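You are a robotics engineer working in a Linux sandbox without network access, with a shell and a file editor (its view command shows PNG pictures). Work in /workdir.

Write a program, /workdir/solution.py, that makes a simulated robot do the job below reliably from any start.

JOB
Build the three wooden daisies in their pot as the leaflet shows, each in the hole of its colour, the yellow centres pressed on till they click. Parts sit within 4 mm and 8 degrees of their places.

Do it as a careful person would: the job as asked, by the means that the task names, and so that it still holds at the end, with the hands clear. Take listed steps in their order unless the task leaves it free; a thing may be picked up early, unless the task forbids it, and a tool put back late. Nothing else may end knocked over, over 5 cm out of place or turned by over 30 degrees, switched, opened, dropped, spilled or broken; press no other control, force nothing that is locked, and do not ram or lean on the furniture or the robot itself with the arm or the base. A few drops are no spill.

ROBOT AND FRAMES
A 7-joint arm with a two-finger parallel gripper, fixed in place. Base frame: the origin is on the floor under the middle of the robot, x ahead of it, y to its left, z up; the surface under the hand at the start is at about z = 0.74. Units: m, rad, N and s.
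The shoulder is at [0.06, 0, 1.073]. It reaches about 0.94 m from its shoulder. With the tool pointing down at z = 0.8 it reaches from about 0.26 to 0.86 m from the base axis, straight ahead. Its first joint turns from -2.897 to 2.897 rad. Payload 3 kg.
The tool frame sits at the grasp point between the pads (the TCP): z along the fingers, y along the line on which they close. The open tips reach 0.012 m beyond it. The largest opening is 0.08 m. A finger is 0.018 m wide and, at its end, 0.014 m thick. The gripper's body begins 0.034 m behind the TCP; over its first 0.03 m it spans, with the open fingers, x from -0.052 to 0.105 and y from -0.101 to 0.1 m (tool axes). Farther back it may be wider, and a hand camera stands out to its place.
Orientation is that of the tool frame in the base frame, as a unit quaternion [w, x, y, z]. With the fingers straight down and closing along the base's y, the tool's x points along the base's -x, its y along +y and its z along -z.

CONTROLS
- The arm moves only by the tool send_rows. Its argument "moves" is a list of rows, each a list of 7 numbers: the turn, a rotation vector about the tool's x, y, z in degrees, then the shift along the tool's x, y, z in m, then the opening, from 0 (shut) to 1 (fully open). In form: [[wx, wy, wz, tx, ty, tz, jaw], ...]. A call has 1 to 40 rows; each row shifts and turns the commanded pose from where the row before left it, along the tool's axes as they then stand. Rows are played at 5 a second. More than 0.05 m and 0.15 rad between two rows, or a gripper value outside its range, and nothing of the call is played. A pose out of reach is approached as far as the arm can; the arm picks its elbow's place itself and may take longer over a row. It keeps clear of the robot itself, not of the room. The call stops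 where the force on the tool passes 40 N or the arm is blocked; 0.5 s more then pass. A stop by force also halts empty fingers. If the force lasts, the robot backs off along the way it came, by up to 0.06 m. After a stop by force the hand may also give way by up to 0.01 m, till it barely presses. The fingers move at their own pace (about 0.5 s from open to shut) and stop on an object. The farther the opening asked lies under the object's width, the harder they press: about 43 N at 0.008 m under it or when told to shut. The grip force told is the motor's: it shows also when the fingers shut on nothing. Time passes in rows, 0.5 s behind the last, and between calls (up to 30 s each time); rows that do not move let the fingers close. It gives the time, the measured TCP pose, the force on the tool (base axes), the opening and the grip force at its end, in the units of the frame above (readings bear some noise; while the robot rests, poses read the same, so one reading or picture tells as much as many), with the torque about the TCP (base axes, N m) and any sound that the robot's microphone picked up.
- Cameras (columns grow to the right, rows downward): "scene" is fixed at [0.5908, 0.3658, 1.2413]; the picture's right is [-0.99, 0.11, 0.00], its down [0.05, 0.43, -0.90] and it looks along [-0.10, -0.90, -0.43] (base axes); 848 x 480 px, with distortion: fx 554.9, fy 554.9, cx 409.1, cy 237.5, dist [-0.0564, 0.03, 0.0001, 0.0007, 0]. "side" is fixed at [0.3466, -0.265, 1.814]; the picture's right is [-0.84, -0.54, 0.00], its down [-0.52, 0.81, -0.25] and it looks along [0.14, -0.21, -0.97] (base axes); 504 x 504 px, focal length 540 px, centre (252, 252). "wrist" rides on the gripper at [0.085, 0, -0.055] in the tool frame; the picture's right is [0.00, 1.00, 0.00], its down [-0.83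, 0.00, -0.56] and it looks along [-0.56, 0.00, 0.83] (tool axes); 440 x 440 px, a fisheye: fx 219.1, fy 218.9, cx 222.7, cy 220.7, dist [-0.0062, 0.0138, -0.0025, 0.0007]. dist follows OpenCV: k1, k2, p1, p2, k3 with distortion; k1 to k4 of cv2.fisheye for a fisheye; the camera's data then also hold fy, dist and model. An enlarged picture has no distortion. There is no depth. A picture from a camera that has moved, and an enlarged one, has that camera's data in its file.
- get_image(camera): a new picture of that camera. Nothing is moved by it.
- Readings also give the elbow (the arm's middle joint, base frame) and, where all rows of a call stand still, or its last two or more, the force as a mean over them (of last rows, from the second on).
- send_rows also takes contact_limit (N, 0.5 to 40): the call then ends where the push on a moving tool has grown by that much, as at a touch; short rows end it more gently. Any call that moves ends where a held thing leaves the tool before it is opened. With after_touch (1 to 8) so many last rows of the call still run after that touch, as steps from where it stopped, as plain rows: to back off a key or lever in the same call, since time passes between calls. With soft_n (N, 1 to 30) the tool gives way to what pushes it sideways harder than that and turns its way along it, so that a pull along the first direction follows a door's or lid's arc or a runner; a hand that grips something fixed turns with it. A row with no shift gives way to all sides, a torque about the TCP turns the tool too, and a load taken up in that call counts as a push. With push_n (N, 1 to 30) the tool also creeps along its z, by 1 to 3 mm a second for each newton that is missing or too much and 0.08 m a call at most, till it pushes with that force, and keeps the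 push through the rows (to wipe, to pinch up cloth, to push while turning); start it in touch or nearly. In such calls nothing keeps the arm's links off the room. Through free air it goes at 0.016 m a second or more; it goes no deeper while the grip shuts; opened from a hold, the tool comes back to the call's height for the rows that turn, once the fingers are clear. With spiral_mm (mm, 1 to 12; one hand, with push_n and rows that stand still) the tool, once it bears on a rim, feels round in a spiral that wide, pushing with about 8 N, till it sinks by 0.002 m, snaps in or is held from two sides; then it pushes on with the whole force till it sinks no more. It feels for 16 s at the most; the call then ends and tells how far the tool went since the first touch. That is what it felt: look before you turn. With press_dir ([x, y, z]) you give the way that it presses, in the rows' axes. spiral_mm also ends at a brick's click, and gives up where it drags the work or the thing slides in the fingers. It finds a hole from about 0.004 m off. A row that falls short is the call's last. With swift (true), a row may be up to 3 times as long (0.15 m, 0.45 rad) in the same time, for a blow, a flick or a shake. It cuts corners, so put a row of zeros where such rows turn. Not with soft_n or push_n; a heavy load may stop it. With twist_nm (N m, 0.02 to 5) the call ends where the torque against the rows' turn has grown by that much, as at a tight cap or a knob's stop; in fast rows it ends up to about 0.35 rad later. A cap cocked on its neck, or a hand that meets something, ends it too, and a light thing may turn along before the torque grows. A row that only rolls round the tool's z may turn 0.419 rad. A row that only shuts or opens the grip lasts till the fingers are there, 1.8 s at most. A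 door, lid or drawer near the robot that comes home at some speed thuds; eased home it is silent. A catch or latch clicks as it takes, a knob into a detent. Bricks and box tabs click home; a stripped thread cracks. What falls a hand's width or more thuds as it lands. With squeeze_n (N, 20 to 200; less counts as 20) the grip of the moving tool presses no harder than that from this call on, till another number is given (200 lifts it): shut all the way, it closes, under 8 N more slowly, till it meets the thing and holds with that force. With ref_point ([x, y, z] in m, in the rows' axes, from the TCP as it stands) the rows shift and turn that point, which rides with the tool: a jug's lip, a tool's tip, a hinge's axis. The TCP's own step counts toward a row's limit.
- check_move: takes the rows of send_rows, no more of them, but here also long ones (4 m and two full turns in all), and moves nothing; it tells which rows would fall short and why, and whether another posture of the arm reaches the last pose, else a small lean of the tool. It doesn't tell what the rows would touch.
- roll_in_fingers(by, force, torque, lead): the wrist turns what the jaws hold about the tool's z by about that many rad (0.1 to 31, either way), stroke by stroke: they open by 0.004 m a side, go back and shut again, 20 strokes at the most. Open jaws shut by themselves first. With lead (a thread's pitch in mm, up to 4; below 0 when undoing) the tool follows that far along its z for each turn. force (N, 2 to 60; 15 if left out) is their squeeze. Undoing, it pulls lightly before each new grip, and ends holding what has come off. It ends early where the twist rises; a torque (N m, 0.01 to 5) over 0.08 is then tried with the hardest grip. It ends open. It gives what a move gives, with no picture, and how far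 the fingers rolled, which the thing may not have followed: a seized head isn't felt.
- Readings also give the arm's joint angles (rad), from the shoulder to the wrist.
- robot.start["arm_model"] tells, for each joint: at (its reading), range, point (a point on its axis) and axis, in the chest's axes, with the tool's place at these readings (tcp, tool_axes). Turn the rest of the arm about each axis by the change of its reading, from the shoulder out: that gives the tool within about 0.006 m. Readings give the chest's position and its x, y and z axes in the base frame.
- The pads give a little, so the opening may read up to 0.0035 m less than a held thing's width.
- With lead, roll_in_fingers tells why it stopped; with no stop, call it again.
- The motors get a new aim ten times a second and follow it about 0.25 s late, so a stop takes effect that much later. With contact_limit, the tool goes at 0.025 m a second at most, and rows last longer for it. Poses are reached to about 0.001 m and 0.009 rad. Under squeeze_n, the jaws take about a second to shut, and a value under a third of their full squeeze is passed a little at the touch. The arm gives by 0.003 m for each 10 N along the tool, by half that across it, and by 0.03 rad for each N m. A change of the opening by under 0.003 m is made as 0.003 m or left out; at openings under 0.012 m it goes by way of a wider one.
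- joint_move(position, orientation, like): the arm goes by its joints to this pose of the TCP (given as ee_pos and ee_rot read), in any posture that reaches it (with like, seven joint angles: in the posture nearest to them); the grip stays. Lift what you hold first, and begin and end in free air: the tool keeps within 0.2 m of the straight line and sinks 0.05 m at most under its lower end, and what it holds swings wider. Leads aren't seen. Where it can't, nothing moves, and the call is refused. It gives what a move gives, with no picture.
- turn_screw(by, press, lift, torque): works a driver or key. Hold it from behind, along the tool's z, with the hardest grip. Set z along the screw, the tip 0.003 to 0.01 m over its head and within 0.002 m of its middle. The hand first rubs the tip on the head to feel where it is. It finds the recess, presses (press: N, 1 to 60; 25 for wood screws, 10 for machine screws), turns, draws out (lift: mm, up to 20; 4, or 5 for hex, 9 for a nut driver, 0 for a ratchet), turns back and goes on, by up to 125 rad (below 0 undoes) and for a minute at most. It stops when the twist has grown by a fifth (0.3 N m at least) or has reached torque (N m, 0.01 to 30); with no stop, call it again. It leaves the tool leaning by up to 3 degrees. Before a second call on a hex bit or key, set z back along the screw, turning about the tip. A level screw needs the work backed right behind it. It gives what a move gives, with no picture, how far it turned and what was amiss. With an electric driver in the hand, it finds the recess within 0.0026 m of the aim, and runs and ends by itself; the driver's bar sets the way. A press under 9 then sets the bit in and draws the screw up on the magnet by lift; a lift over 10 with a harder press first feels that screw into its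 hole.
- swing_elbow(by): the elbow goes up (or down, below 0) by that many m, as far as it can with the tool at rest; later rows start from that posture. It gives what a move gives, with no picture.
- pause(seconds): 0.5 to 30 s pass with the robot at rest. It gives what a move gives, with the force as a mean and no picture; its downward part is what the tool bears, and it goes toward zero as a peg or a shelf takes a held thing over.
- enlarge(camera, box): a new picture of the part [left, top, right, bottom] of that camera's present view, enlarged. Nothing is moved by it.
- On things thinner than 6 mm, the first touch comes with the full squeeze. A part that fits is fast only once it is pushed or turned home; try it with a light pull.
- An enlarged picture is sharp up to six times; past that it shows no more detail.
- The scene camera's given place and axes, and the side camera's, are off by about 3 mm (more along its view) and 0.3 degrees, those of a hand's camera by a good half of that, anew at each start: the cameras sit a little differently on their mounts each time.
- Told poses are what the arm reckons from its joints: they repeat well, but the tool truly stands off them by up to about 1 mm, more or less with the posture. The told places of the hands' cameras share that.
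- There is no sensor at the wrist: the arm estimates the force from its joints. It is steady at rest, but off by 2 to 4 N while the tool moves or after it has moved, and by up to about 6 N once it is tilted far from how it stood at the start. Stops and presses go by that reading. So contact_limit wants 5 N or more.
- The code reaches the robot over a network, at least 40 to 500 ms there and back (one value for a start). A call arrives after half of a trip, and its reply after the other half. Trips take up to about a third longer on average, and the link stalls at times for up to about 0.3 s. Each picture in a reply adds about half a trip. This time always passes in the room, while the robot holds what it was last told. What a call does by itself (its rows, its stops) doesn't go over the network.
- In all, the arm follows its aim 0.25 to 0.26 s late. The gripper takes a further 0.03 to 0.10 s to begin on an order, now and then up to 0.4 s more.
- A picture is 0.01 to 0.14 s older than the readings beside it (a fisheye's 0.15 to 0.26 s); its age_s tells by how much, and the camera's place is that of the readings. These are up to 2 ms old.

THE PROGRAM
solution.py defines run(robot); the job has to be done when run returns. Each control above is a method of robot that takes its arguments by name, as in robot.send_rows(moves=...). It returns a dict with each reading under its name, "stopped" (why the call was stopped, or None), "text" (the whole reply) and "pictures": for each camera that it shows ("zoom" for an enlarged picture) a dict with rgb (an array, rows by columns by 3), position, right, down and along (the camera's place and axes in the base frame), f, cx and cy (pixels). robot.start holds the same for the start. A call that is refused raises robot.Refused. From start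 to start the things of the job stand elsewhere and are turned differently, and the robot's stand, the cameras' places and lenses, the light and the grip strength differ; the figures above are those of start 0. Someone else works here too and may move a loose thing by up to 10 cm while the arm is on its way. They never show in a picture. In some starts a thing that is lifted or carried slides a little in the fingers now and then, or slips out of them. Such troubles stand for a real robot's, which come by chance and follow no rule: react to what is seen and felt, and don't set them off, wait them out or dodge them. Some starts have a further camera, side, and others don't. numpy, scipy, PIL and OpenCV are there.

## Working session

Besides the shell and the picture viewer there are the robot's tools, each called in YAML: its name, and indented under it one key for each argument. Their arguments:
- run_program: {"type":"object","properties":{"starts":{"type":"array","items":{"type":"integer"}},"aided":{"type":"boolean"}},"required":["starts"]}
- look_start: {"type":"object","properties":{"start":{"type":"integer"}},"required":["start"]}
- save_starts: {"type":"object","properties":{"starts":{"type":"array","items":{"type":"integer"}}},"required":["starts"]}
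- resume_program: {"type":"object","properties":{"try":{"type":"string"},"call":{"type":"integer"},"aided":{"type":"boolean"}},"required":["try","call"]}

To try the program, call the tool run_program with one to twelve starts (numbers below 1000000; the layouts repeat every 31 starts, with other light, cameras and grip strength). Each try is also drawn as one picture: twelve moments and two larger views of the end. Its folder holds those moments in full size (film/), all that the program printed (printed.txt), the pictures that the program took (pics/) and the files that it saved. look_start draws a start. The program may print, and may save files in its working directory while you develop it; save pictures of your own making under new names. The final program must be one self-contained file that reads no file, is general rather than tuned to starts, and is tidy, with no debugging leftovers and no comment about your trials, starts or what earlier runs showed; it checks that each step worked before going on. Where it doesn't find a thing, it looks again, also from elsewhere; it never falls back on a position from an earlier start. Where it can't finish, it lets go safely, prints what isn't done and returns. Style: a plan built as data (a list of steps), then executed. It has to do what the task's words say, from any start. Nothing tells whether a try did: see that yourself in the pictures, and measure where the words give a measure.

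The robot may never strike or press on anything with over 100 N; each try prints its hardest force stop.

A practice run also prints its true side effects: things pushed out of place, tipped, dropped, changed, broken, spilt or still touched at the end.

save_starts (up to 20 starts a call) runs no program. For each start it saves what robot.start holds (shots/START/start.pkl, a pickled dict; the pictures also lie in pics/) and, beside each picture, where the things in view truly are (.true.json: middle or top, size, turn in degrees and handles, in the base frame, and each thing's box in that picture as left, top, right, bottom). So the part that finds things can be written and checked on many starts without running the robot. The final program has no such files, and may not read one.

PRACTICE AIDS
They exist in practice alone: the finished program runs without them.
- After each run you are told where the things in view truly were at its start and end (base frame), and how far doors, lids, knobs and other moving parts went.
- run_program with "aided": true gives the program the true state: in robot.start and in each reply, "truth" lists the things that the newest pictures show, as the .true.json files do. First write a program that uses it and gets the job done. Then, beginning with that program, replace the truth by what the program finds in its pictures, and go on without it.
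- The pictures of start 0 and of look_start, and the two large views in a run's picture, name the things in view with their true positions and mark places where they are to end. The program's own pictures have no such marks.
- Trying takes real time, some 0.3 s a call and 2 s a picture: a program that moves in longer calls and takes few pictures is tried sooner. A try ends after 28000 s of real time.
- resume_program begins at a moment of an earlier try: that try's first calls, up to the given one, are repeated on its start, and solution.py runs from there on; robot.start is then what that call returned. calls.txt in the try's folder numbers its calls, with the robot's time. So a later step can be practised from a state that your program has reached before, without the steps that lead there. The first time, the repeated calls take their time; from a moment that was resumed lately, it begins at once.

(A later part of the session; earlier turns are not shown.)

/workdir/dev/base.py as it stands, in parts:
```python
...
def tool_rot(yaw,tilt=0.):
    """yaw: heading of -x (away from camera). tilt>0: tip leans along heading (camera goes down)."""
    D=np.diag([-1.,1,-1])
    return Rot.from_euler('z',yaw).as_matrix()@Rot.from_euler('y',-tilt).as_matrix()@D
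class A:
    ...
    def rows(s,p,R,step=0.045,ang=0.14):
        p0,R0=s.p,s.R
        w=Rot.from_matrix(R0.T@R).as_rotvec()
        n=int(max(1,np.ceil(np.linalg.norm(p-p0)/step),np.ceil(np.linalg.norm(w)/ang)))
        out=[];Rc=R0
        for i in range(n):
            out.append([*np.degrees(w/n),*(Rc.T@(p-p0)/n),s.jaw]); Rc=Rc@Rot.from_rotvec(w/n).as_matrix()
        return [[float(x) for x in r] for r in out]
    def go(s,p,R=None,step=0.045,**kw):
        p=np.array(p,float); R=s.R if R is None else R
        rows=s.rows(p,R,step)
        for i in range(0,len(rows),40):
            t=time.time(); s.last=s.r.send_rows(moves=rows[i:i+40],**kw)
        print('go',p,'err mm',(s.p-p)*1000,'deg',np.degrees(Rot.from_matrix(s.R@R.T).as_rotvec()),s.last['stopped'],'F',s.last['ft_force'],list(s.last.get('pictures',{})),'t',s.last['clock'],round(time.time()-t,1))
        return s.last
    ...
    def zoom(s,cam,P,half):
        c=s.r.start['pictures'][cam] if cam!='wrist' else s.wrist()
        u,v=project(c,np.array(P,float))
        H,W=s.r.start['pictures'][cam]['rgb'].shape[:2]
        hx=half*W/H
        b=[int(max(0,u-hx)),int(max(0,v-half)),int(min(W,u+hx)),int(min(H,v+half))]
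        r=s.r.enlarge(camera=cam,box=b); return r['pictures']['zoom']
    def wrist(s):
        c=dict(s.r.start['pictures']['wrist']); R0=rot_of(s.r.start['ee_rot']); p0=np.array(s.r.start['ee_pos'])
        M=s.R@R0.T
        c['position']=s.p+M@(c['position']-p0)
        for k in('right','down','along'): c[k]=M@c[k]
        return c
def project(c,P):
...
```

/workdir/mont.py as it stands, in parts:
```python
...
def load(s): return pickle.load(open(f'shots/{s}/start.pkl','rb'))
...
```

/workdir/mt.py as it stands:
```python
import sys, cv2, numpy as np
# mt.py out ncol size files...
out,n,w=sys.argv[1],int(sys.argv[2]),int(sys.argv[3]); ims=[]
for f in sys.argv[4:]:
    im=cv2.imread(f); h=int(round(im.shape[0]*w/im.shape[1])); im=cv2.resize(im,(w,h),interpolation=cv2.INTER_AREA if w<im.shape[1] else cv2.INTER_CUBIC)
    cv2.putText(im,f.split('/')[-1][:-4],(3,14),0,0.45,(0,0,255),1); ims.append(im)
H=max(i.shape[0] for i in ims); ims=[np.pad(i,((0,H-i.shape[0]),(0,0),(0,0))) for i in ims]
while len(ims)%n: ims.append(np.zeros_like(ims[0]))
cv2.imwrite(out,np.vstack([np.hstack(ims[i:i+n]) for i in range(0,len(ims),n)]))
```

View /tmp/b.png

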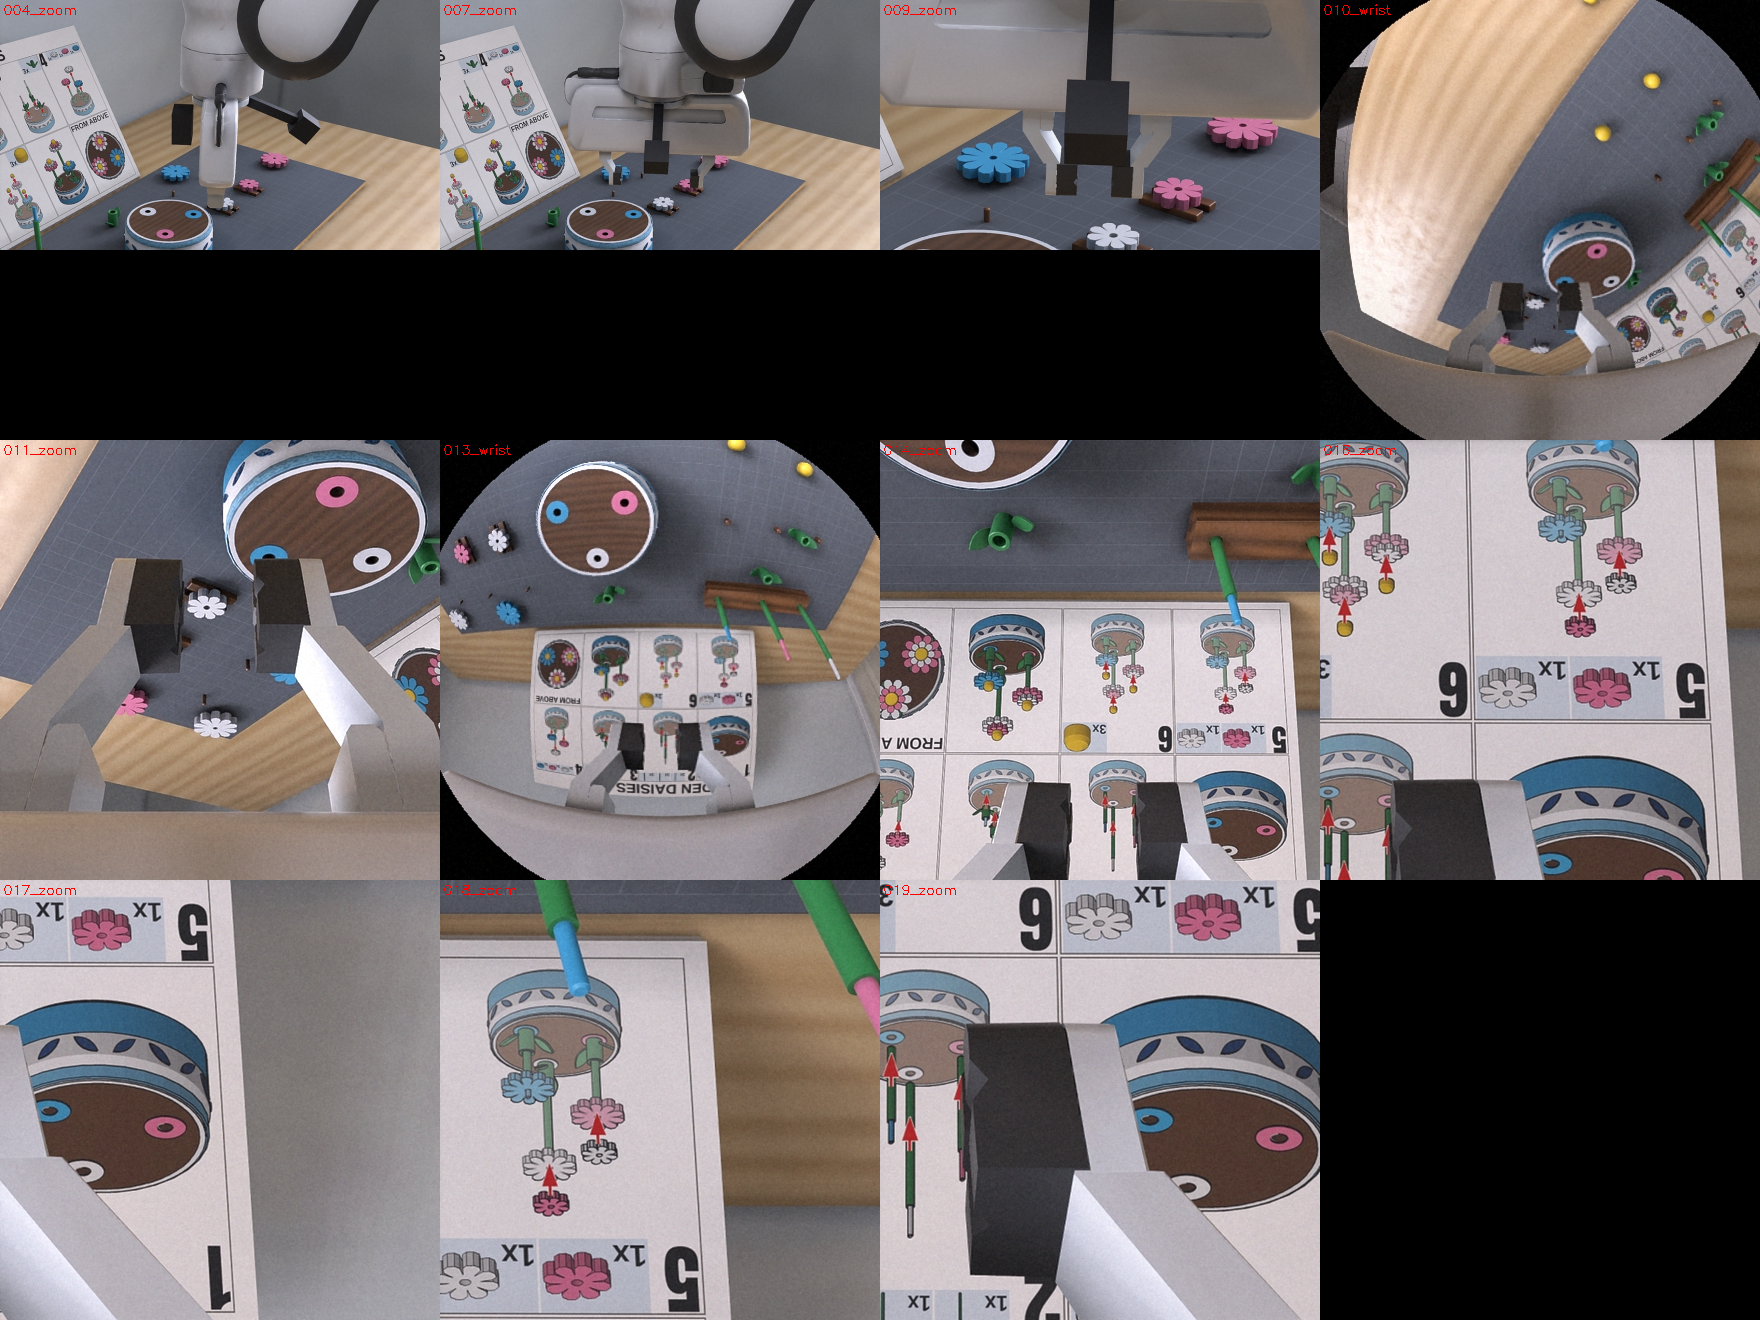

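```bash
cd /workdir; cat > /tmp/g.py <<'E'
exec(open('/workdir/dev/base.py').read())
import json
def cam(f):
    c=json.load(open(f+'.json')); c={k:(np.array(v) if isinstance(v,list) else v) for k,v in c.items()}; c['rgb']=cv2.imread(f+'.png'); return c
P=np.array([.55,.15,.95]); h=-1.0114569
outs=[]
for f,R,ax in (('004',tool_rot(h+np.pi/2),0),('007',tool_rot(h),1)):
    c=cam(f'runs/004_start1/pics/{f}_zoom')
    s=3000 # px/m
    u=np.arange(-.14,.14,1/s); w=np.arange(-.2,.03,1/s)
    U,W=np.meshgrid(u,w); X=P+U[...,None]*R[:,ax]+W[...,None]*R[:,2]
    uv=project(c,X).astype(np.float32); im=cv2.remap(c['rgb'],uv[...,0],uv[...,1],cv2.INTER_CUBIC)
    for t in np.arange(-.14,.141,.02):
        x=int((t+.14)*s); cv2.line(im,(x,0),(x,im.shape[0]),(0,255,0),1); cv2.putText(im,f'{t*1000:.0f}',(x+2,12),0,.4,(0,0,255),1)
    for t in np.arange(-.2,.03,.02):
        y=int((t+.2)*s); cv2.line(im,(0,y),(im.shape[1],y),(0,255,0),1); cv2.putText(im,f'{t*1000:.0f}',(2,y-2),0,.4,(0,0,255),1)
    outs.append(im); print(c['position']-P)
cv2.imwrite('/tmp/a.png',np.hstack(outs))
E
python3 /tmp/g.py; P=runs/004_start1/pics; python3 mt.py /tmp/b.png 3 440 $P/02[024]*.png
```

```text
[-0.342   0.5463  0.3214]
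[-0.342   0.5463  0.3214]
```

View /tmp/a.png

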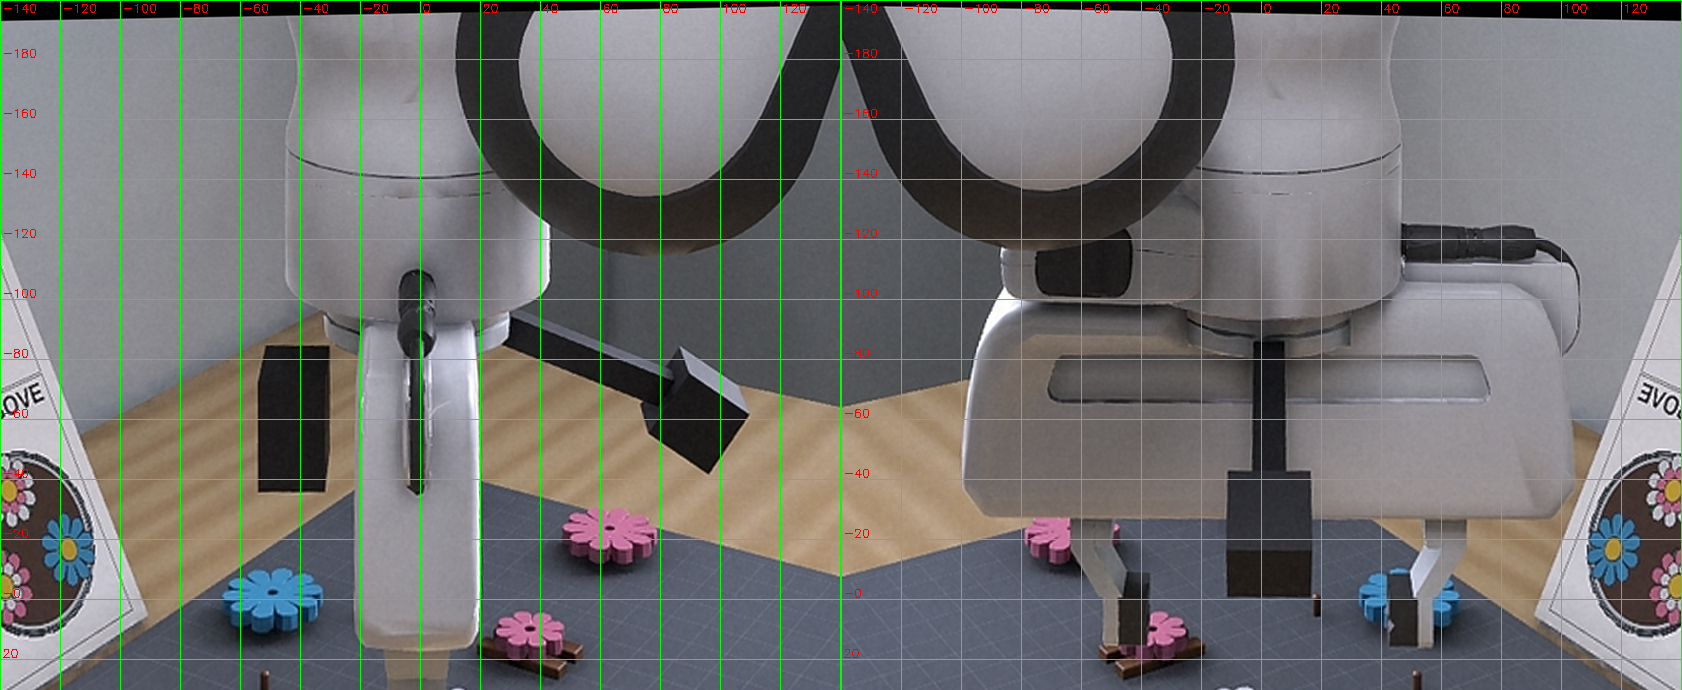

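View /tmp/b.png

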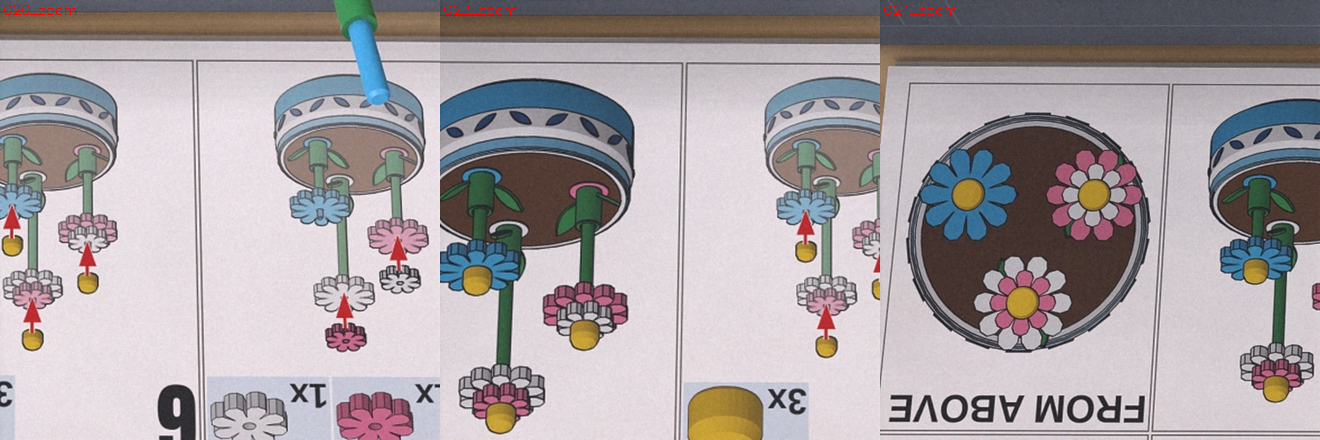

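```bash
cd /workdir; cat > dev/e2.py <<'E'
def run(robot):
    a=A(robot)
    a.go([0.6,0.07,0.95],tool_rot(0))
    def raw(rows,**kw):
        p=a.p; R=a.R; a.last=robot.send_rows(moves=rows,**kw); print(len(rows),np.round(np.sum(rows,0)[3:6]*1000,2),kw,'d(tool)',R.T@(a.p-p)*1000,'rot',np.degrees(Rot.from_matrix(R.T@a.R).as_rotvec()).round(2),a.p,a.last['ft_force'],a.last['clock'])
    Z=[0,0,0,0,0,0,1.]
    for i in range(3): raw([Z])
    raw([Z]*8)
    a.last=robot.pause(seconds=2); print(a.p)
    for d in (0.0003,0.0003,0.0003,-0.0003,-0.0003,-0.0003,0.001,0.001,-0.001,-0.001): raw([[0,0,0,d,0,0,1.]])
    for d in (0.0003,0.0003,0.0003,-0.0003,-0.0003,-0.0003,0.001,-0.001): raw([[0,0,0,0,d,0,1.]])
    for d in (0.001,0.003,0.003,0.01,-0.01): raw([[0,0,0,0,0,d,1.]])
    raw([[0,0,0,0,0,.002,1.]]*10)
    raw([[0,0,0,0,0,-.002,1.]]*10)
    raw([[0,0,0,0,0,.002,1.]]*10+[Z]*3)
    raw([[0,0,0,0,0,.002,1.]]*10,contact_limit=6)
    raw([Z]*3)
    r=robot.check_move(moves=a.rows(np.array([0.92,0.0,0.8]),tool_rot(0),step=1)); print(r)
    r=robot.check_move(moves=a.rows(np.array([0.8,0.0,0.8]),tool_rot(0),step=1)); print(r)
E
cat dev/base.py dev/e2.py > solution.py
```

```text
(no output)
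```

run_program:
  starts: [1]
  aided: true

```text
start 1: the program ran to its end; ended at 43 s after 36 calls; force stops 0; side effects: none; picture: runs/005_start1/film.png
truly, at the start (base frame, m): short stem middle [0.8, 0.22, 0.804], turned -90.0 degrees; leaf sleeve middle [0.799, 0.064, 0.762], turned -68.0 degrees; large blue bloom middle [0.82, -0.136, 0.756], turned -32.0 degrees; medium stem middle [0.8, 0.29, 0.818], turned -90.0 degrees; leaf sleeve middle [0.759, 0.287, 0.762], turned -100.0 degrees; large pink bloom middle [0.7, -0.297, 0.756], turned 173.0 degrees; small white bloom middle [0.685, -0.09, 0.759], turned -90.0 degrees; long stem middle [0.8, 0.36, 0.833], turned -90.0 degrees; leaf sleeve middle [0.691, 0.325, 0.762], turned -105.0 degrees; large white bloom middle [0.818, -0.292, 0.756], turned 85.0 degrees; small pink bloom middle [0.685, -0.175, 0.759], turned -90.0 degrees; daisy centre middle [0.59, 0.22, 0.756], turned -90.0 degrees; daisy centre middle [0.599, 0.309, 0.756], turned -153.0 degrees; daisy centre middle [0.488, 0.351, 0.749], turned -92.0 degrees; daisy pot middle [0.68, 0.07, 0.777], turned -90.0 degrees; daisy work board middle [0.7, 0.07, 0.756], turned -90.0 degrees
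truly, at the end (base frame, m): short stem middle [0.8, 0.22, 0.804], turned -90.0 degrees; leaf sleeve middle [0.799, 0.064, 0.762], turned -68.0 degrees; large blue bloom middle [0.82, -0.136, 0.756], turned -32.0 degrees; medium stem middle [0.8, 0.29, 0.818], turned -90.0 degrees; leaf sleeve middle [0.759, 0.287, 0.762], turned -100.0 degrees; large pink bloom middle [0.7, -0.297, 0.756], turned 173.0 degrees; small white bloom middle [0.685, -0.09, 0.759], turned -90.0 degrees; long stem middle [0.8, 0.36, 0.833], turned -90.0 degrees; leaf sleeve middle [0.691, 0.325, 0.762], turned -105.0 degrees; large white bloom middle [0.818, -0.292, 0.756], turned 85.0 degrees; small pink bloom middle [0.685, -0.175, 0.759], turned -90.0 degrees; daisy centre middle [0.59, 0.22, 0.756], turned -90.0 degrees; daisy centre middle [0.599, 0.309, 0.756], turned -153.0 degrees; daisy centre middle [0.488, 0.351, 0.749], turned -92.0 degrees; daisy pot middle [0.68, 0.07, 0.777], turned -90.0 degrees; daisy work board middle [0.7, 0.07, 0.756], turned -90.0 degrees
33], 'yaw': -90.0, 'tilt': 0, 'foot_top_z': [0.74, 0.773]}], 'pictures': {}}
{'stopped': None, 'text': 'every row is in reach', 'every row is in reach': '', 'truth': [{'name': 'short stem', 'centre': [0.8, 0.22, 0.804], 'size': [0.008, 0.008, 0.102], 'yaw': -90.0, 'tilt': 0, 'foot_top_z': [0.753, 0.855]}, {'name': 'leaf sleeve', 'centre': [0.799, 0.064, 0.762], 'size': [0.056, 0.015, 0.026], 'yaw': -68.0, 'tilt': 0, 'foot_top_z': [0.749, 0.775]}, {'name': 'large blue bloom', 'centre': [0.82, -0.136, 0.756], 'size': [0.054, 0.051, 0.014], 'yaw': -32.0, 'tilt': 0, 'foot_top_z': [0.749, 0.763]}, {'name': 'medium stem', 'centre': [0.8, 0.29, 0.818], 'size': [0.008, 0.008, 0.13], 'yaw': -90.0, 'tilt': 0, 'foot_top_z': [0.753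, 0.883]}, {'name': 'leaf sleeve', 'centre': [0.759, 0.287, 0.762], 'size': [0.056, 0.015, 0.026], 'yaw': -100.0, 'tilt': 0, 'foot_top_z': [0.749, 0.775]}, {'name': 'large pink bloom', 'centre': [0.7, -0.297, 0.756], 'size': [0.054, 0.051, 0.014], 'yaw': 173.0, 'tilt': 0, 'foot_top_z': [0.749, 0.763]}, {'name': 'small white bloom', 'centre': [0.685, -0.09, 0.759], 'size': [0.036, 0.036, 0.008], 'yaw': -90.0, 'tilt': 0, 'foot_top_z': [0.755, 0.763]}, {'name': 'long stem', 'centre': [0.8, 0.36, 0.833], 'size': [0.008, 0.008, 0.16], 'yaw': -90.0, 'tilt': 0, 'foot_top_z': [0.753, 0.913]}, {'name': 'leaf sleeve', 'centre': [0.691, 0.325, 0.762], 'size': [0.056, 0.015, 0.026], 'yaw': -105.0, 'tilt': 0, 'foot_top_z': [0.749, 0.775]}, {'name': 'large white bloom', 'centre': [0.818, -0.292, 0.756], 'size': [0.054, 0.051, 0.014], 'yaw': 85.0, 'tilt': 0, 'foot_top_z': [0.749, 0.763]}, {'name': 'small pink bloom', 'centre': [0.685, -0.175, 0.759], 'size': [0.036, 0.036, 0.008], 'yaw': -90.0, 'tilt': 0, 'foot_top_z': [0.755, 0.763]}, {'name': 'daisy centre', 'centre': [0.59, 0.22, 0.756], 'size': [0.018, 0.017, 0.015], 'yaw': -90.0, 'tilt': 0, 'foot_top_z': [0.749, 0.764]}, {'name': 'daisy centre', 'centre': [0.599, 0.309, 0.756], 'size': [0.018, 0.017, 0.015], 'yaw': -153.0, 'tilt': 0, 'foot_top_z': [0.749, 0.764]}, {'name': 'daisy centre', 'centre': [0.488, 0.351, 0.749], 'size': [0.018, 0.017, 0.015], 'yaw': -92.0, 'tilt': 90, 'foot_top_z': [0.74, 0.757]}, {'name': 'daisy pot', 'centre': [0.68, 0.07, 0.777], 'size': [0.132, 0.132, 0.056], 'yaw': -90.0, 'tilt': 0, 'foot_top_z': [0.749, 0.805]}, {'name': 'daisy work board', 'centre': [0.7, 0.07, 0.756], 'size': [0.82, 0.34, 0.033], 'yaw': -90.0, 'tilt': 0, 'foot_top_z': [0.74, 0.773]}], 'pictures': {}}
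```

```bash
cd /workdir; cut -c1-420 runs/005_start1/printed.txt
```

```text
go [0.6  0.07 0.95] err mm [ 0.5 -0.5 -0.1] deg [-0.1146  0.1146  0.    ] None F [-1.4, 0.8, 0.5] [] t 1.7 0.8
1 [0. 0. 0.] {} d(tool) [ 0.2994 -0.0994  0.3008] rot [-0.11 -0.11  0.  ] [0.6002 0.0694 0.9496] [-1.4, 0.9, -0.1] 2.6
1 [0. 0. 0.] {} d(tool) [ 0.   0.  -0.1] rot [0. 0. 0.] [0.6002 0.0694 0.9497] [-1.4, 0.9, 0.0] 3.5
1 [0. 0. 0.] {} d(tool) [0. 0. 0.] rot [0. 0. 0.] [0.6002 0.0694 0.9497] [-1.4, 0.9, -0.1] 4.5
8 [0. 0. 0.] {} d(tool) [0. 0. 0.] rot [0. 0. 0.] [0.6002 0.0694 0.9497] [-1.4, 1.0, -0.1] 6.8
[0.6002 0.0694 0.9497]
1 [0.3 0.  0. ] {} d(tool) [0.  0.  0.1] rot [0. 0. 0.] [0.6002 0.0694 0.9496] [-1.4, 0.9, -0.1] 10.3
1 [0.3 0.  0. ] {} d(tool) [ 0.   0.  -0.1] rot [0. 0. 0.] [0.6002 0.0694 0.9497] [-1.4, 1.0, -0.1] 11.2
1 [0.3 0.  0. ] {} d(tool) [0.8 0.  0.1] rot [0. 0. 0.] [0.5994 0.0694 0.9496] [-1.2, 1.2, 1.3] 12.2
1 [-0.3  0.   0. ] {} d(tool) [ 0.  -0.2  0.2] rot [0. 0. 0.] [0.5994 0.0692 0.9494] [-1.4, 1.2, 1.1] 13.1
1 [-0.3  0.   0. ] {} d(tool) [-0.8  0.6  0.1] rot [0. 0. 0.] [0.6002 0.0698 0.9493] [-1.0, 0.9, 1.7] 13.9
1 [-0.3  0.   0. ] {} d(tool) [ 0.3 -0.4 -0.2] rot [0. 0. 0.] [0.5999 0.0694 0.9495] [-0.5, 1.1, 1.4] 14.9
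1 [1. 0. 0.] {} d(tool) [0. 0. 0.] rot [0. 0. 0.] [0.5999 0.0694 0.9495] [-0.5, 1.1, 1.3] 15.8
1 [1. 0. 0.] {} d(tool) [ 1.5  0.2 -0.3] rot [0. 0. 0.] [0.5984 0.0696 0.9498] [0.0, 0.7, 1.4] 16.6
1 [-1.  0.  0.] {} d(tool) [-1.3 -0.4  0.6] rot [0. 0. 0.] [0.5997 0.0692 0.9492] [1.2, 1.5, 0.3] 17.6
1 [-1.  0.  0.] {} d(tool) [-1.1  0.1 -0.5] rot [0. 0. 0.] [0.6008 0.0693 0.9497] [1.2, 1.6, 0.2] 18.5
1 [0.  0.3 0. ] {} d(tool) [ 0.1  0.1 -0.1] rot [0. 0. 0.] [0.6007 0.0694 0.9498] [1.0, 1.6, 0.2] 19.4
1 [0.  0.3 0. ] {} d(tool) [0.6 0.8 0.1] rot [0. 0. 0.] [0.6001 0.0702 0.9497] [0.4, 1.6, 0.5] 20.3
1 [0.  0.3 0. ] {} d(tool) [-0.1 -0.1  0. ] rot [0. 0. 0.] [0.6002 0.0701 0.9497] [0.3, 1.6, 0.5] 21.2
1 [ 0.  -0.3  0. ] {} d(tool) [0.1 0.  0. ] rot [0. 0. 0.] [0.6001 0.0701 0.9497] [0.4, 1.7, 0.6] 22.1
1 [ 0.  -0.3  0. ] {} d(tool) [0. 0. 0.] rot [0. 0. 0.] [0.6001 0.0701 0.9497] [0.4, 1.6, 0.5] 23.0
1 [ 0.  -0.3  0. ] {} d(tool) [-0.8 -0.8  0. ] rot [0. 0. 0.] [0.6009 0.0693 0.9497] [0.8, 1.4, 0.1] 23.9
1 [0. 1. 0.] {} d(tool) [0.9 0.8 0. ] rot [0. 0. 0.] [0.6    0.0701 0.9497] [1.0, 1.6, 0.1] 24.8
1 [ 0. -1.  0.] {} d(tool) [-0.7 -0.7 -0.1] rot [0. 0. 0.] [0.6007 0.0694 0.9498] [1.1, 1.3, 0.0] 25.7
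1 [0. 0. 1.] {} d(tool) [ 0.2 -0.1  1.4] rot [0. 0. 0.] [0.6005 0.0693 0.9484] [0.3, 1.1, 0.0] 26.6
1 [0. 0. 3.] {} d(tool) [-0.2  0.   2.5] rot [0. 0. 0.] [0.6007 0.0693 0.9459] [0.0, -0.2, 0.0] 27.5
1 [0. 0. 3.] {} d(tool) [ 0.  -0.3  3.3] rot [0. 0. 0.] [0.6007 0.069  0.9426] [-0.8, 0.9, 2.3] 28.4
1 [ 0.  0. 10.] {} d(tool) [ 0.   0.2 10. ] rot [0. 0. 0.] [0.6007 0.0692 0.9326] [0.1, 0.8, 0.3] 29.4
1 [  0.   0. -10.] {} d(tool) [ 0.2  0.1 -9.5] rot [0. 0. 0.] [0.6005 0.0693 0.9421] [-1.2, 0.5, 1.2] 30.3
10 [ 0.  0. 20.] {} d(tool) [-0.2  0.2 19. ] rot [0. 0. 0.] [0.6007 0.0695 0.9231] [0.9, -0.2, 0.2] 33.0
10 [  0.   0. -20.] {} d(tool) [  0.4  -0.1 -19.7] rot [0. 0. 0.] [0.6003 0.0694 0.9428] [-0.6, 0.3, 0.2] 35.7
13 [ 0.  0. 20.] {} d(tool) [-0.7 -0.2 19.9] rot [0. 0. 0.] [0.601  0.0692 0.9229] [1.0, -0.9, 0.5] 39.0
10 [ 0.  0. 20.] {'contact_limit': 6} d(tool) [ 0.1  0.  20.3] rot [0. 0. 0.] [0.6009 0.0692 0.9026] [-0.6, -0.5, 0.2] 41.7
3 [0. 0. 0.] {} d(tool) [ 0.   0.1 -0.2] rot [0. 0. 0.] [0.6009 0.0693 0.9028] [-0.7, -0.6, 0.3] 43.0
{'stopped': None, 'text': 'would fall short: row 1 (row 1: the arm is stretched; short by 0.058 m and 0.0 rad; no clear posture reaches the last pose from here)', 'would fall short': 'row 1 (row 1: the arm is stretched; short by 0.058 m and 0.0 rad; no clear posture reaches the last pose from here)', 'truth': [{'name': 'short stem', 'centre': [0.8, 0.22, 0.804], 'size': [0.008, 0.008, 0.102], 'yaw': -90.0, 'tilt': 0,
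{'stopped': None, 'text': 'every row is in reach', 'every row is in reach': '', 'truth': [{'name': 'short stem', 'centre': [0.8, 0.22, 0.804], 'size': [0.008, 0.008, 0.102], 'yaw': -90.0, 'tilt': 0, 'foot_top_z': [0.753, 0.855]}, {'name': 'leaf sleeve', 'centre': [0.799, 0.064, 0.762], 'size': [0.056, 0.015, 0.026], 'yaw': -68.0, 'tilt': 0, 'foot_top_z': [0.749, 0.775]}, {'name': 'large blue bloom', 'centre': [0.82, 
```

```bash
cd /workdir; cat > dev/e3.py <<'E'
def run(robot):
    a=A(robot); T=robot.start['truth']; out={}
    def view(name,P,yaw,tilt,d,half,dirn=None):
        R=tool_rot(yaw,tilt); P=np.array(P,float)
        al=R@np.array([-.56,0,.83]); camp=P-d*al
        p=camp-R@np.array([.085,0,-.055])
        a.go([a.p[0],a.p[1],0.96]); a.go([p[0],p[1],0.96],R); a.go(p,R)
        z=a.zoom('wrist',P,half); out[name]=z; return z
    view('pot',[.68,.07,.805],np.pi/2,-.6,.15,105)
    for n,h in (('w',[.72,.07]),('p',[.66,.105]),('b',[.66,.035])): out['hole'+n]=a.zoom('wrist',[*h,.805],30)
    view('centre',[.59,.22,.756],np.pi/2,-.6,.125,30)
    view('centre_s',[.59,.22,.756],0,0,.125,30)
    view('lying',[.488,.351,.749],np.pi/2,-.6,.125,30)
    view('lying_a',[.488,.351,.749],0,0.3,.11,30)
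    view('lying_b',[.488,.351,.749],np.pi/2,0.3,.11,30)
    view('lying_c',[.488,.351,.749],-np.pi/2+.4,0.3,.11,30)
    view('sleeve',[.691,.325,.762],-np.pi/2,-.6,.2,40)
    view('sleeve_s',[.691,.325,.762],-.26,0.,.24,32)
    view('small',[.685,-.09,.759],-np.pi/2,-.6,.125,45)
    view('small_s',[.685,-.09,.759],0,0.2,.125,45)
    view('large',[.7,-.297,.756],-np.pi/2,-.6,.125,55)
    view('large_s',[.7,-.297,.756],0,0.2,.125,55)
    a.go([.6,-.1,1.])
    for i,t in enumerate(T):
        if 'stem' in t['name']:
            c=np.array(t['centre']); out[t['name']]=a.zoom('scene',[c[0],c[1],t['foot_top_z'][1]-.02],40)
        if 'sleeve' in t['name']: out['sl%d'%i]=a.zoom('scene',t['centre'],40)
    out['rack']=a.zoom('scene',[.8,.29,.77],40)
    out['potS']=a.zoom('scene',[.68,.07,.78],50)
    pickle.dump(out,open('views.pkl','wb'))
E
cat dev/base.py dev/e3.py > solution.py
```

```text
(no output)
```

run_program:
  starts: [1]
  aided: true

```text
start 1: the program ran to its end; ended at 88 s after 64 calls; force stops 0; side effects: none; picture: runs/006_start1/film.png
truly, at the start (base frame, m): short stem middle [0.8, 0.22, 0.804], turned -90.0 degrees; leaf sleeve middle [0.799, 0.064, 0.762], turned -68.0 degrees; large blue bloom middle [0.82, -0.136, 0.756], turned -32.0 degrees; medium stem middle [0.8, 0.29, 0.818], turned -90.0 degrees; leaf sleeve middle [0.759, 0.287, 0.762], turned -100.0 degrees; large pink bloom middle [0.7, -0.297, 0.756], turned 173.0 degrees; small white bloom middle [0.685, -0.09, 0.759], turned -90.0 degrees; long stem middle [0.8, 0.36, 0.833], turned -90.0 degrees; leaf sleeve middle [0.691, 0.325, 0.762], turned -105.0 degrees; large white bloom middle [0.818, -0.292, 0.756], turned 85.0 degrees; small pink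 bloom middle [0.685, -0.175, 0.759], turned -90.0 degrees; daisy centre middle [0.59, 0.22, 0.756], turned -90.0 degrees; daisy centre middle [0.599, 0.309, 0.756], turned -153.0 degrees; daisy centre middle [0.488, 0.351, 0.749], turned -92.0 degrees; daisy pot middle [0.68, 0.07, 0.777], turned -90.0 degrees; daisy work board middle [0.7, 0.07, 0.756], turned -90.0 degrees
truly, at the end (base frame, m): short stem middle [0.8, 0.22, 0.804], turned -90.0 degrees; leaf sleeve middle [0.799, 0.064, 0.762], turned -68.0 degrees; large blue bloom middle [0.82, -0.136, 0.756], turned -32.0 degrees; medium stem middle [0.8, 0.29, 0.818], turned -90.0 degrees; leaf sleeve middle [0.759, 0.287, 0.762], turned -100.0 degrees; large pink bloom middle [0.7, -0.297, 0.756], turned 173.0 degrees; small white bloom middle [0.685, -0.09, 0.759], turned -90.0 degrees; long stem middle [0.8, 0.36, 0.833], turned -90.0 degrees; leaf sleeve middle [0.691, 0.325, 0.762], turned -105.0 degrees; large white bloom middle [0.818, -0.292, 0.756], turned 85.0 degrees; small pink bloom middle [0.685, -0.175, 0.759], turned -90.0 degrees; daisy centre middle [0.568, 0.272, 0.756], turned -101.0 degrees; daisy centre middle [0.599, 0.309, 0.756], turned -153.0 degrees; daisy centre middle [0.488, 0.351, 0.749], turned -92.0 degrees; daisy pot middle [0.68, 0.07, 0.777], turned -90.0 degrees; daisy work board middle [0.7, 0.07, 0.756], turned -90.0 degrees
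7, -0.7] [] t 44.3 2.6
go [0.4925 0.3403 0.7906] err mm [ 0.872  -1.3904  0.2061] deg [-0.0118  0.0807  0.0112] None F [-1.9, 0.6, 0.0] [] t 45.8 1.2
go [0.4934 0.3389 0.96  ] err mm [-1.6  0.8 -0.6] deg [0.1524 0.0556 0.1618] None F [0.2, -0.6, 0.5] [] t 47.6 0.9
go [0.691  0.2846 0.96  ] err mm [ 0.6    -0.7087  1.7   ] deg [-0.172  -0.3574  0.059 ] None F [1.2, -1.3, 1.1] [] t 49.7 1.1
go [0.691  0.2846 0.8689] err mm [-0.3    -0.3087 -1.5576] deg [-0.0707  0.1014 -0.0535] None F [-1.0, -1.4, 0.6] [] t 51.1 1.3
go [0.6907 0.2843 0.96  ] err mm [-0.6 -0.4  0.5] deg [-0.1013  0.1013 -0.0534] None F [0.4, -0.3, -0.1] [] t 52.7 0.7
go [0.6433 0.3377 0.96  ] err mm [0.3397 0.5002 0.8   ] deg [ 0.2274 -0.0297 -0.0499] None F [-0.4, -0.6, -0.6] [] t 55.6 1.4
go [0.6433 0.3377 0.9062] err mm [-0.1603  0.2002 -0.1   ] deg [ 0.3407 -0.0445 -0.035 ] None F [-1.0, -0.8, 1.9] [] t 56.8 0.8
go [0.6431 0.3379 0.96  ] err mm [ 0.5 -0.3 -0.5] deg [-0.1136  0.0149  0.    ] None F [-1.4, 0.8, -0.4] [] t 58.1 0.6
go [ 0.685  -0.1299  0.96  ] err mm [0.3    1.1064 2.6   ] deg [-0.172  -0.1548 -0.0479] None F [0.5, -0.3, 0.5] [] t 61.1 1.5
go [ 0.685  -0.1299  0.7908] err mm [-0.8    -0.6936 -0.3655] deg [-0.0707  0.0535  0.1014] None F [-0.4, -0.2, 1.1] [] t 62.7 1.1
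go [ 0.6842 -0.1306  0.96  ] err mm [-0.1  0.4  0.4] deg [-0.1551  0.0477 -0.1548] None F [0.2, -0.4, -0.1] [] t 64.5 0.8
go [ 0.69 -0.09  0.96] err mm [ 0.4841  0.     -0.8   ] deg [-0.1484  0.095   0.3306] None F [0.2, 1.5, -0.2] [] t 67.8 1.6
go [ 0.69   -0.09    0.8098] err mm [-0.1159 -0.7     0.2417] deg [ 0.2623 -0.133  -0.3191] None F [-1.6, -0.2, 0.5] [] t 69.3 1.1
go [ 0.6899 -0.0907  0.96  ] err mm [ 0.   0.7 -0.3] deg [0. 0. 0.] None F [-1.2, 0.1, 0.8] [] t 71.1 0.8
go [ 0.7    -0.3369  0.96  ] err mm [ 1.1    -0.0936  0.1   ] deg [ 0.0067  0.1788 -0.0295] None F [-2.2, 0.7, 1.6] [] t 74.6 1.8
go [ 0.7    -0.3369  0.7878] err mm [-0.4     0.5064  0.0345] deg [0.0067 0.1309 0.1253] None F [-0.1, 0.8, 0.5] [] t 76.2 1.2
go [ 0.6996 -0.3364  0.96  ] err mm [0.  0.6 0.1] deg [-0.1549 -0.0001  0.0002] None F [-1.1, -1.4, 1.9] [] t 78.1 0.8
go [ 0.705 -0.297  0.96 ] err mm [-0.5159  0.      0.3   ] deg [ 0.1026 -0.247   0.1254] None F [-1.1, -0.3, 2.0] [] t 81.4 1.7
go [ 0.705  -0.297   0.8068] err mm [ 0.4841 -1.2    -0.1583] deg [ 0.1026 -0.133   0.1254] None F [-0.5, 0.4, 0.1] [] t 83.0 1.1
go [ 0.6 -0.1  1. ] err mm [ 0.7  1.6 -1. ] deg [-0.2278 -0.1142 -0.0233] None F [-1.0, -0.5, 1.7] [] t 85.4 1.1
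```

```bash
cd /workdir; python3 - <<'E'
import pickle,cv2,os
v=pickle.load(open('runs/006_start1/views.pkl','rb')); os.makedirs('/tmp/v',exist_ok=True)
for k,z in v.items(): cv2.imwrite(f"/tmp/v/{k.replace(' ','_')}.png",z['rgb'][:,:,::-1]); print(k,z['f'],end='; ')
E
cd /tmp/v; python3 /workdir/mt.py /tmp/a.png 4 440 pot.png holew.png holep.png centre.png centre_s.png lying.png lying_a.png lying_b.png lying_c.png sleeve.png sleeve_s.png small.png small_s.png large.png large_s.png
```

```text
pot 385.2; holew 1470.1; holep 1467.3; holeb 1455.8; centre 1585.6; centre_s 1585.6; lying 1585.6; lying_a 1585.6; lying_b 1585.6; lying_c 1585.6; sleeve 1176.1; sleeve_s 1481.8; small 1038.7; small_s 1038.7; large 837.3; large_s 837.3; short stem 2980.6; sl1 3000.4; medium stem 2964.6; sl4 2971.7; long stem 2943.6; sl8 2967.3; rack 2964.6; potS 2405.3; 
```

View /tmp/a.png

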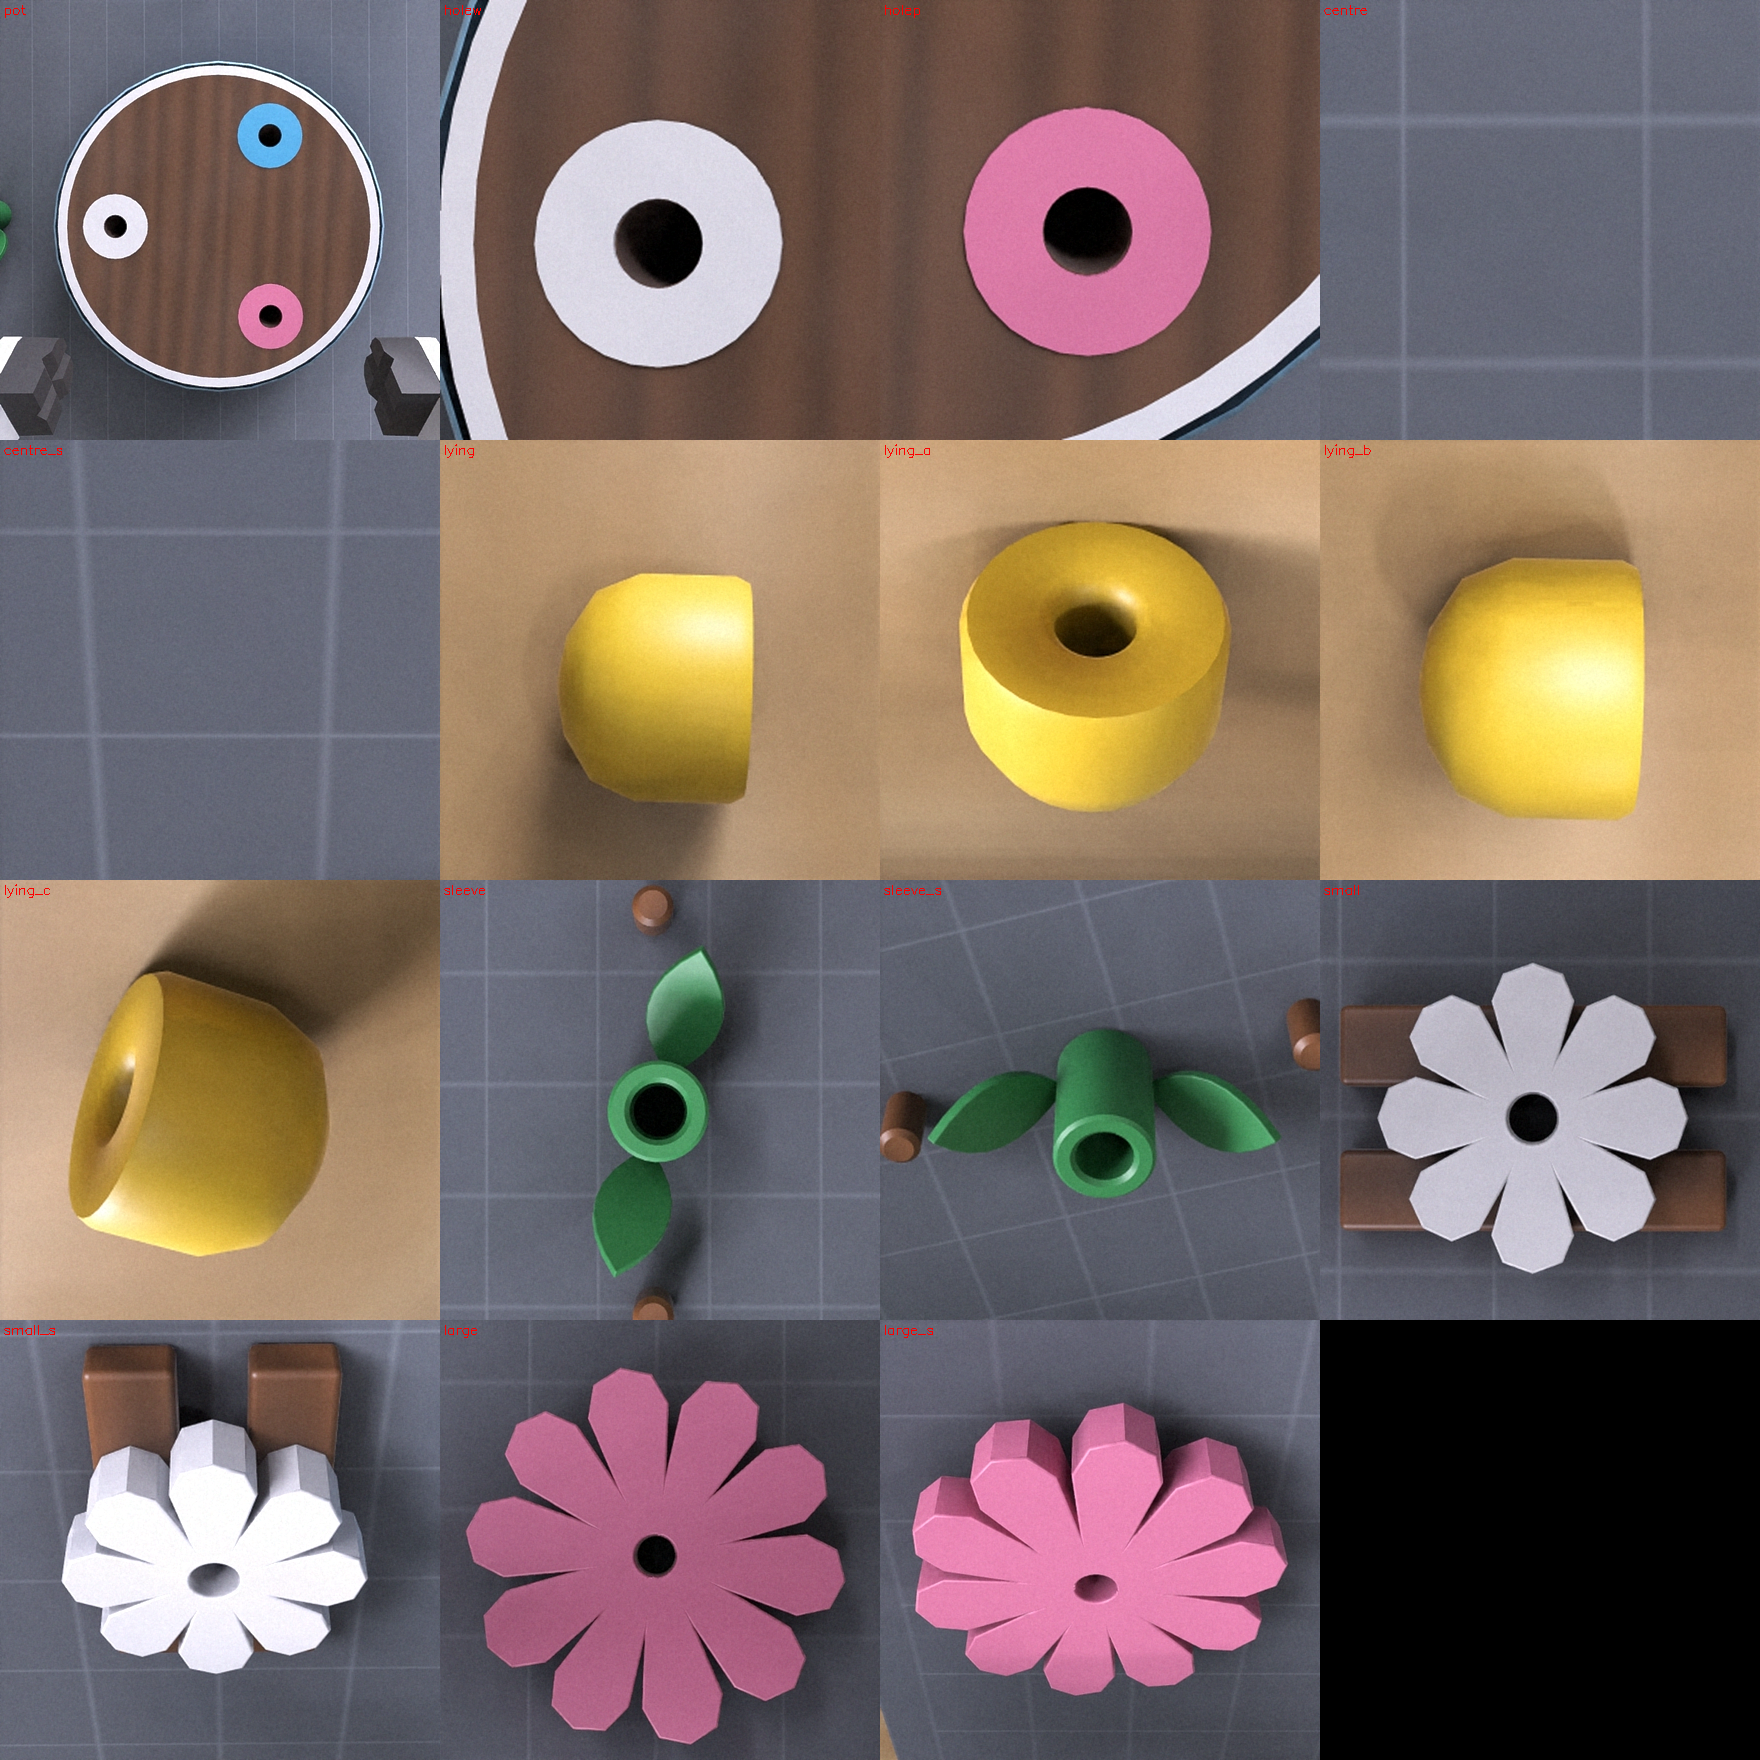

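```bash
cd /tmp/v; python3 /workdir/mt.py /tmp/a.png 2 848 long_stem.png short_stem.png sl8.png sl1.png rack.png potS.png; python3 - <<'E'
import cv2,numpy as np
a=cv2.imread('/workdir/runs/004_start1/pics/011_zoom.png'); b=cv2.imread('/tmp/v/pot.png')
g=lambda im:(255*(im/255.)**0.5).astype(np.uint8)
o=[cv2.resize(g(a[100:260,90:350]),None,fx=3,fy=3,interpolation=cv2.INTER_CUBIC),cv2.resize(g(b[320:440,0:110]),None,fx=4,fy=4,interpolation=cv2.INTER_CUBIC),cv2.resize(g(b[320:440,330:440]),None,fx=4,fy=4,interpolation=cv2.INTER_CUBIC)]
cv2.imwrite('/tmp/b.png',np.hstack(o))
E
```

```text
(no output)
```

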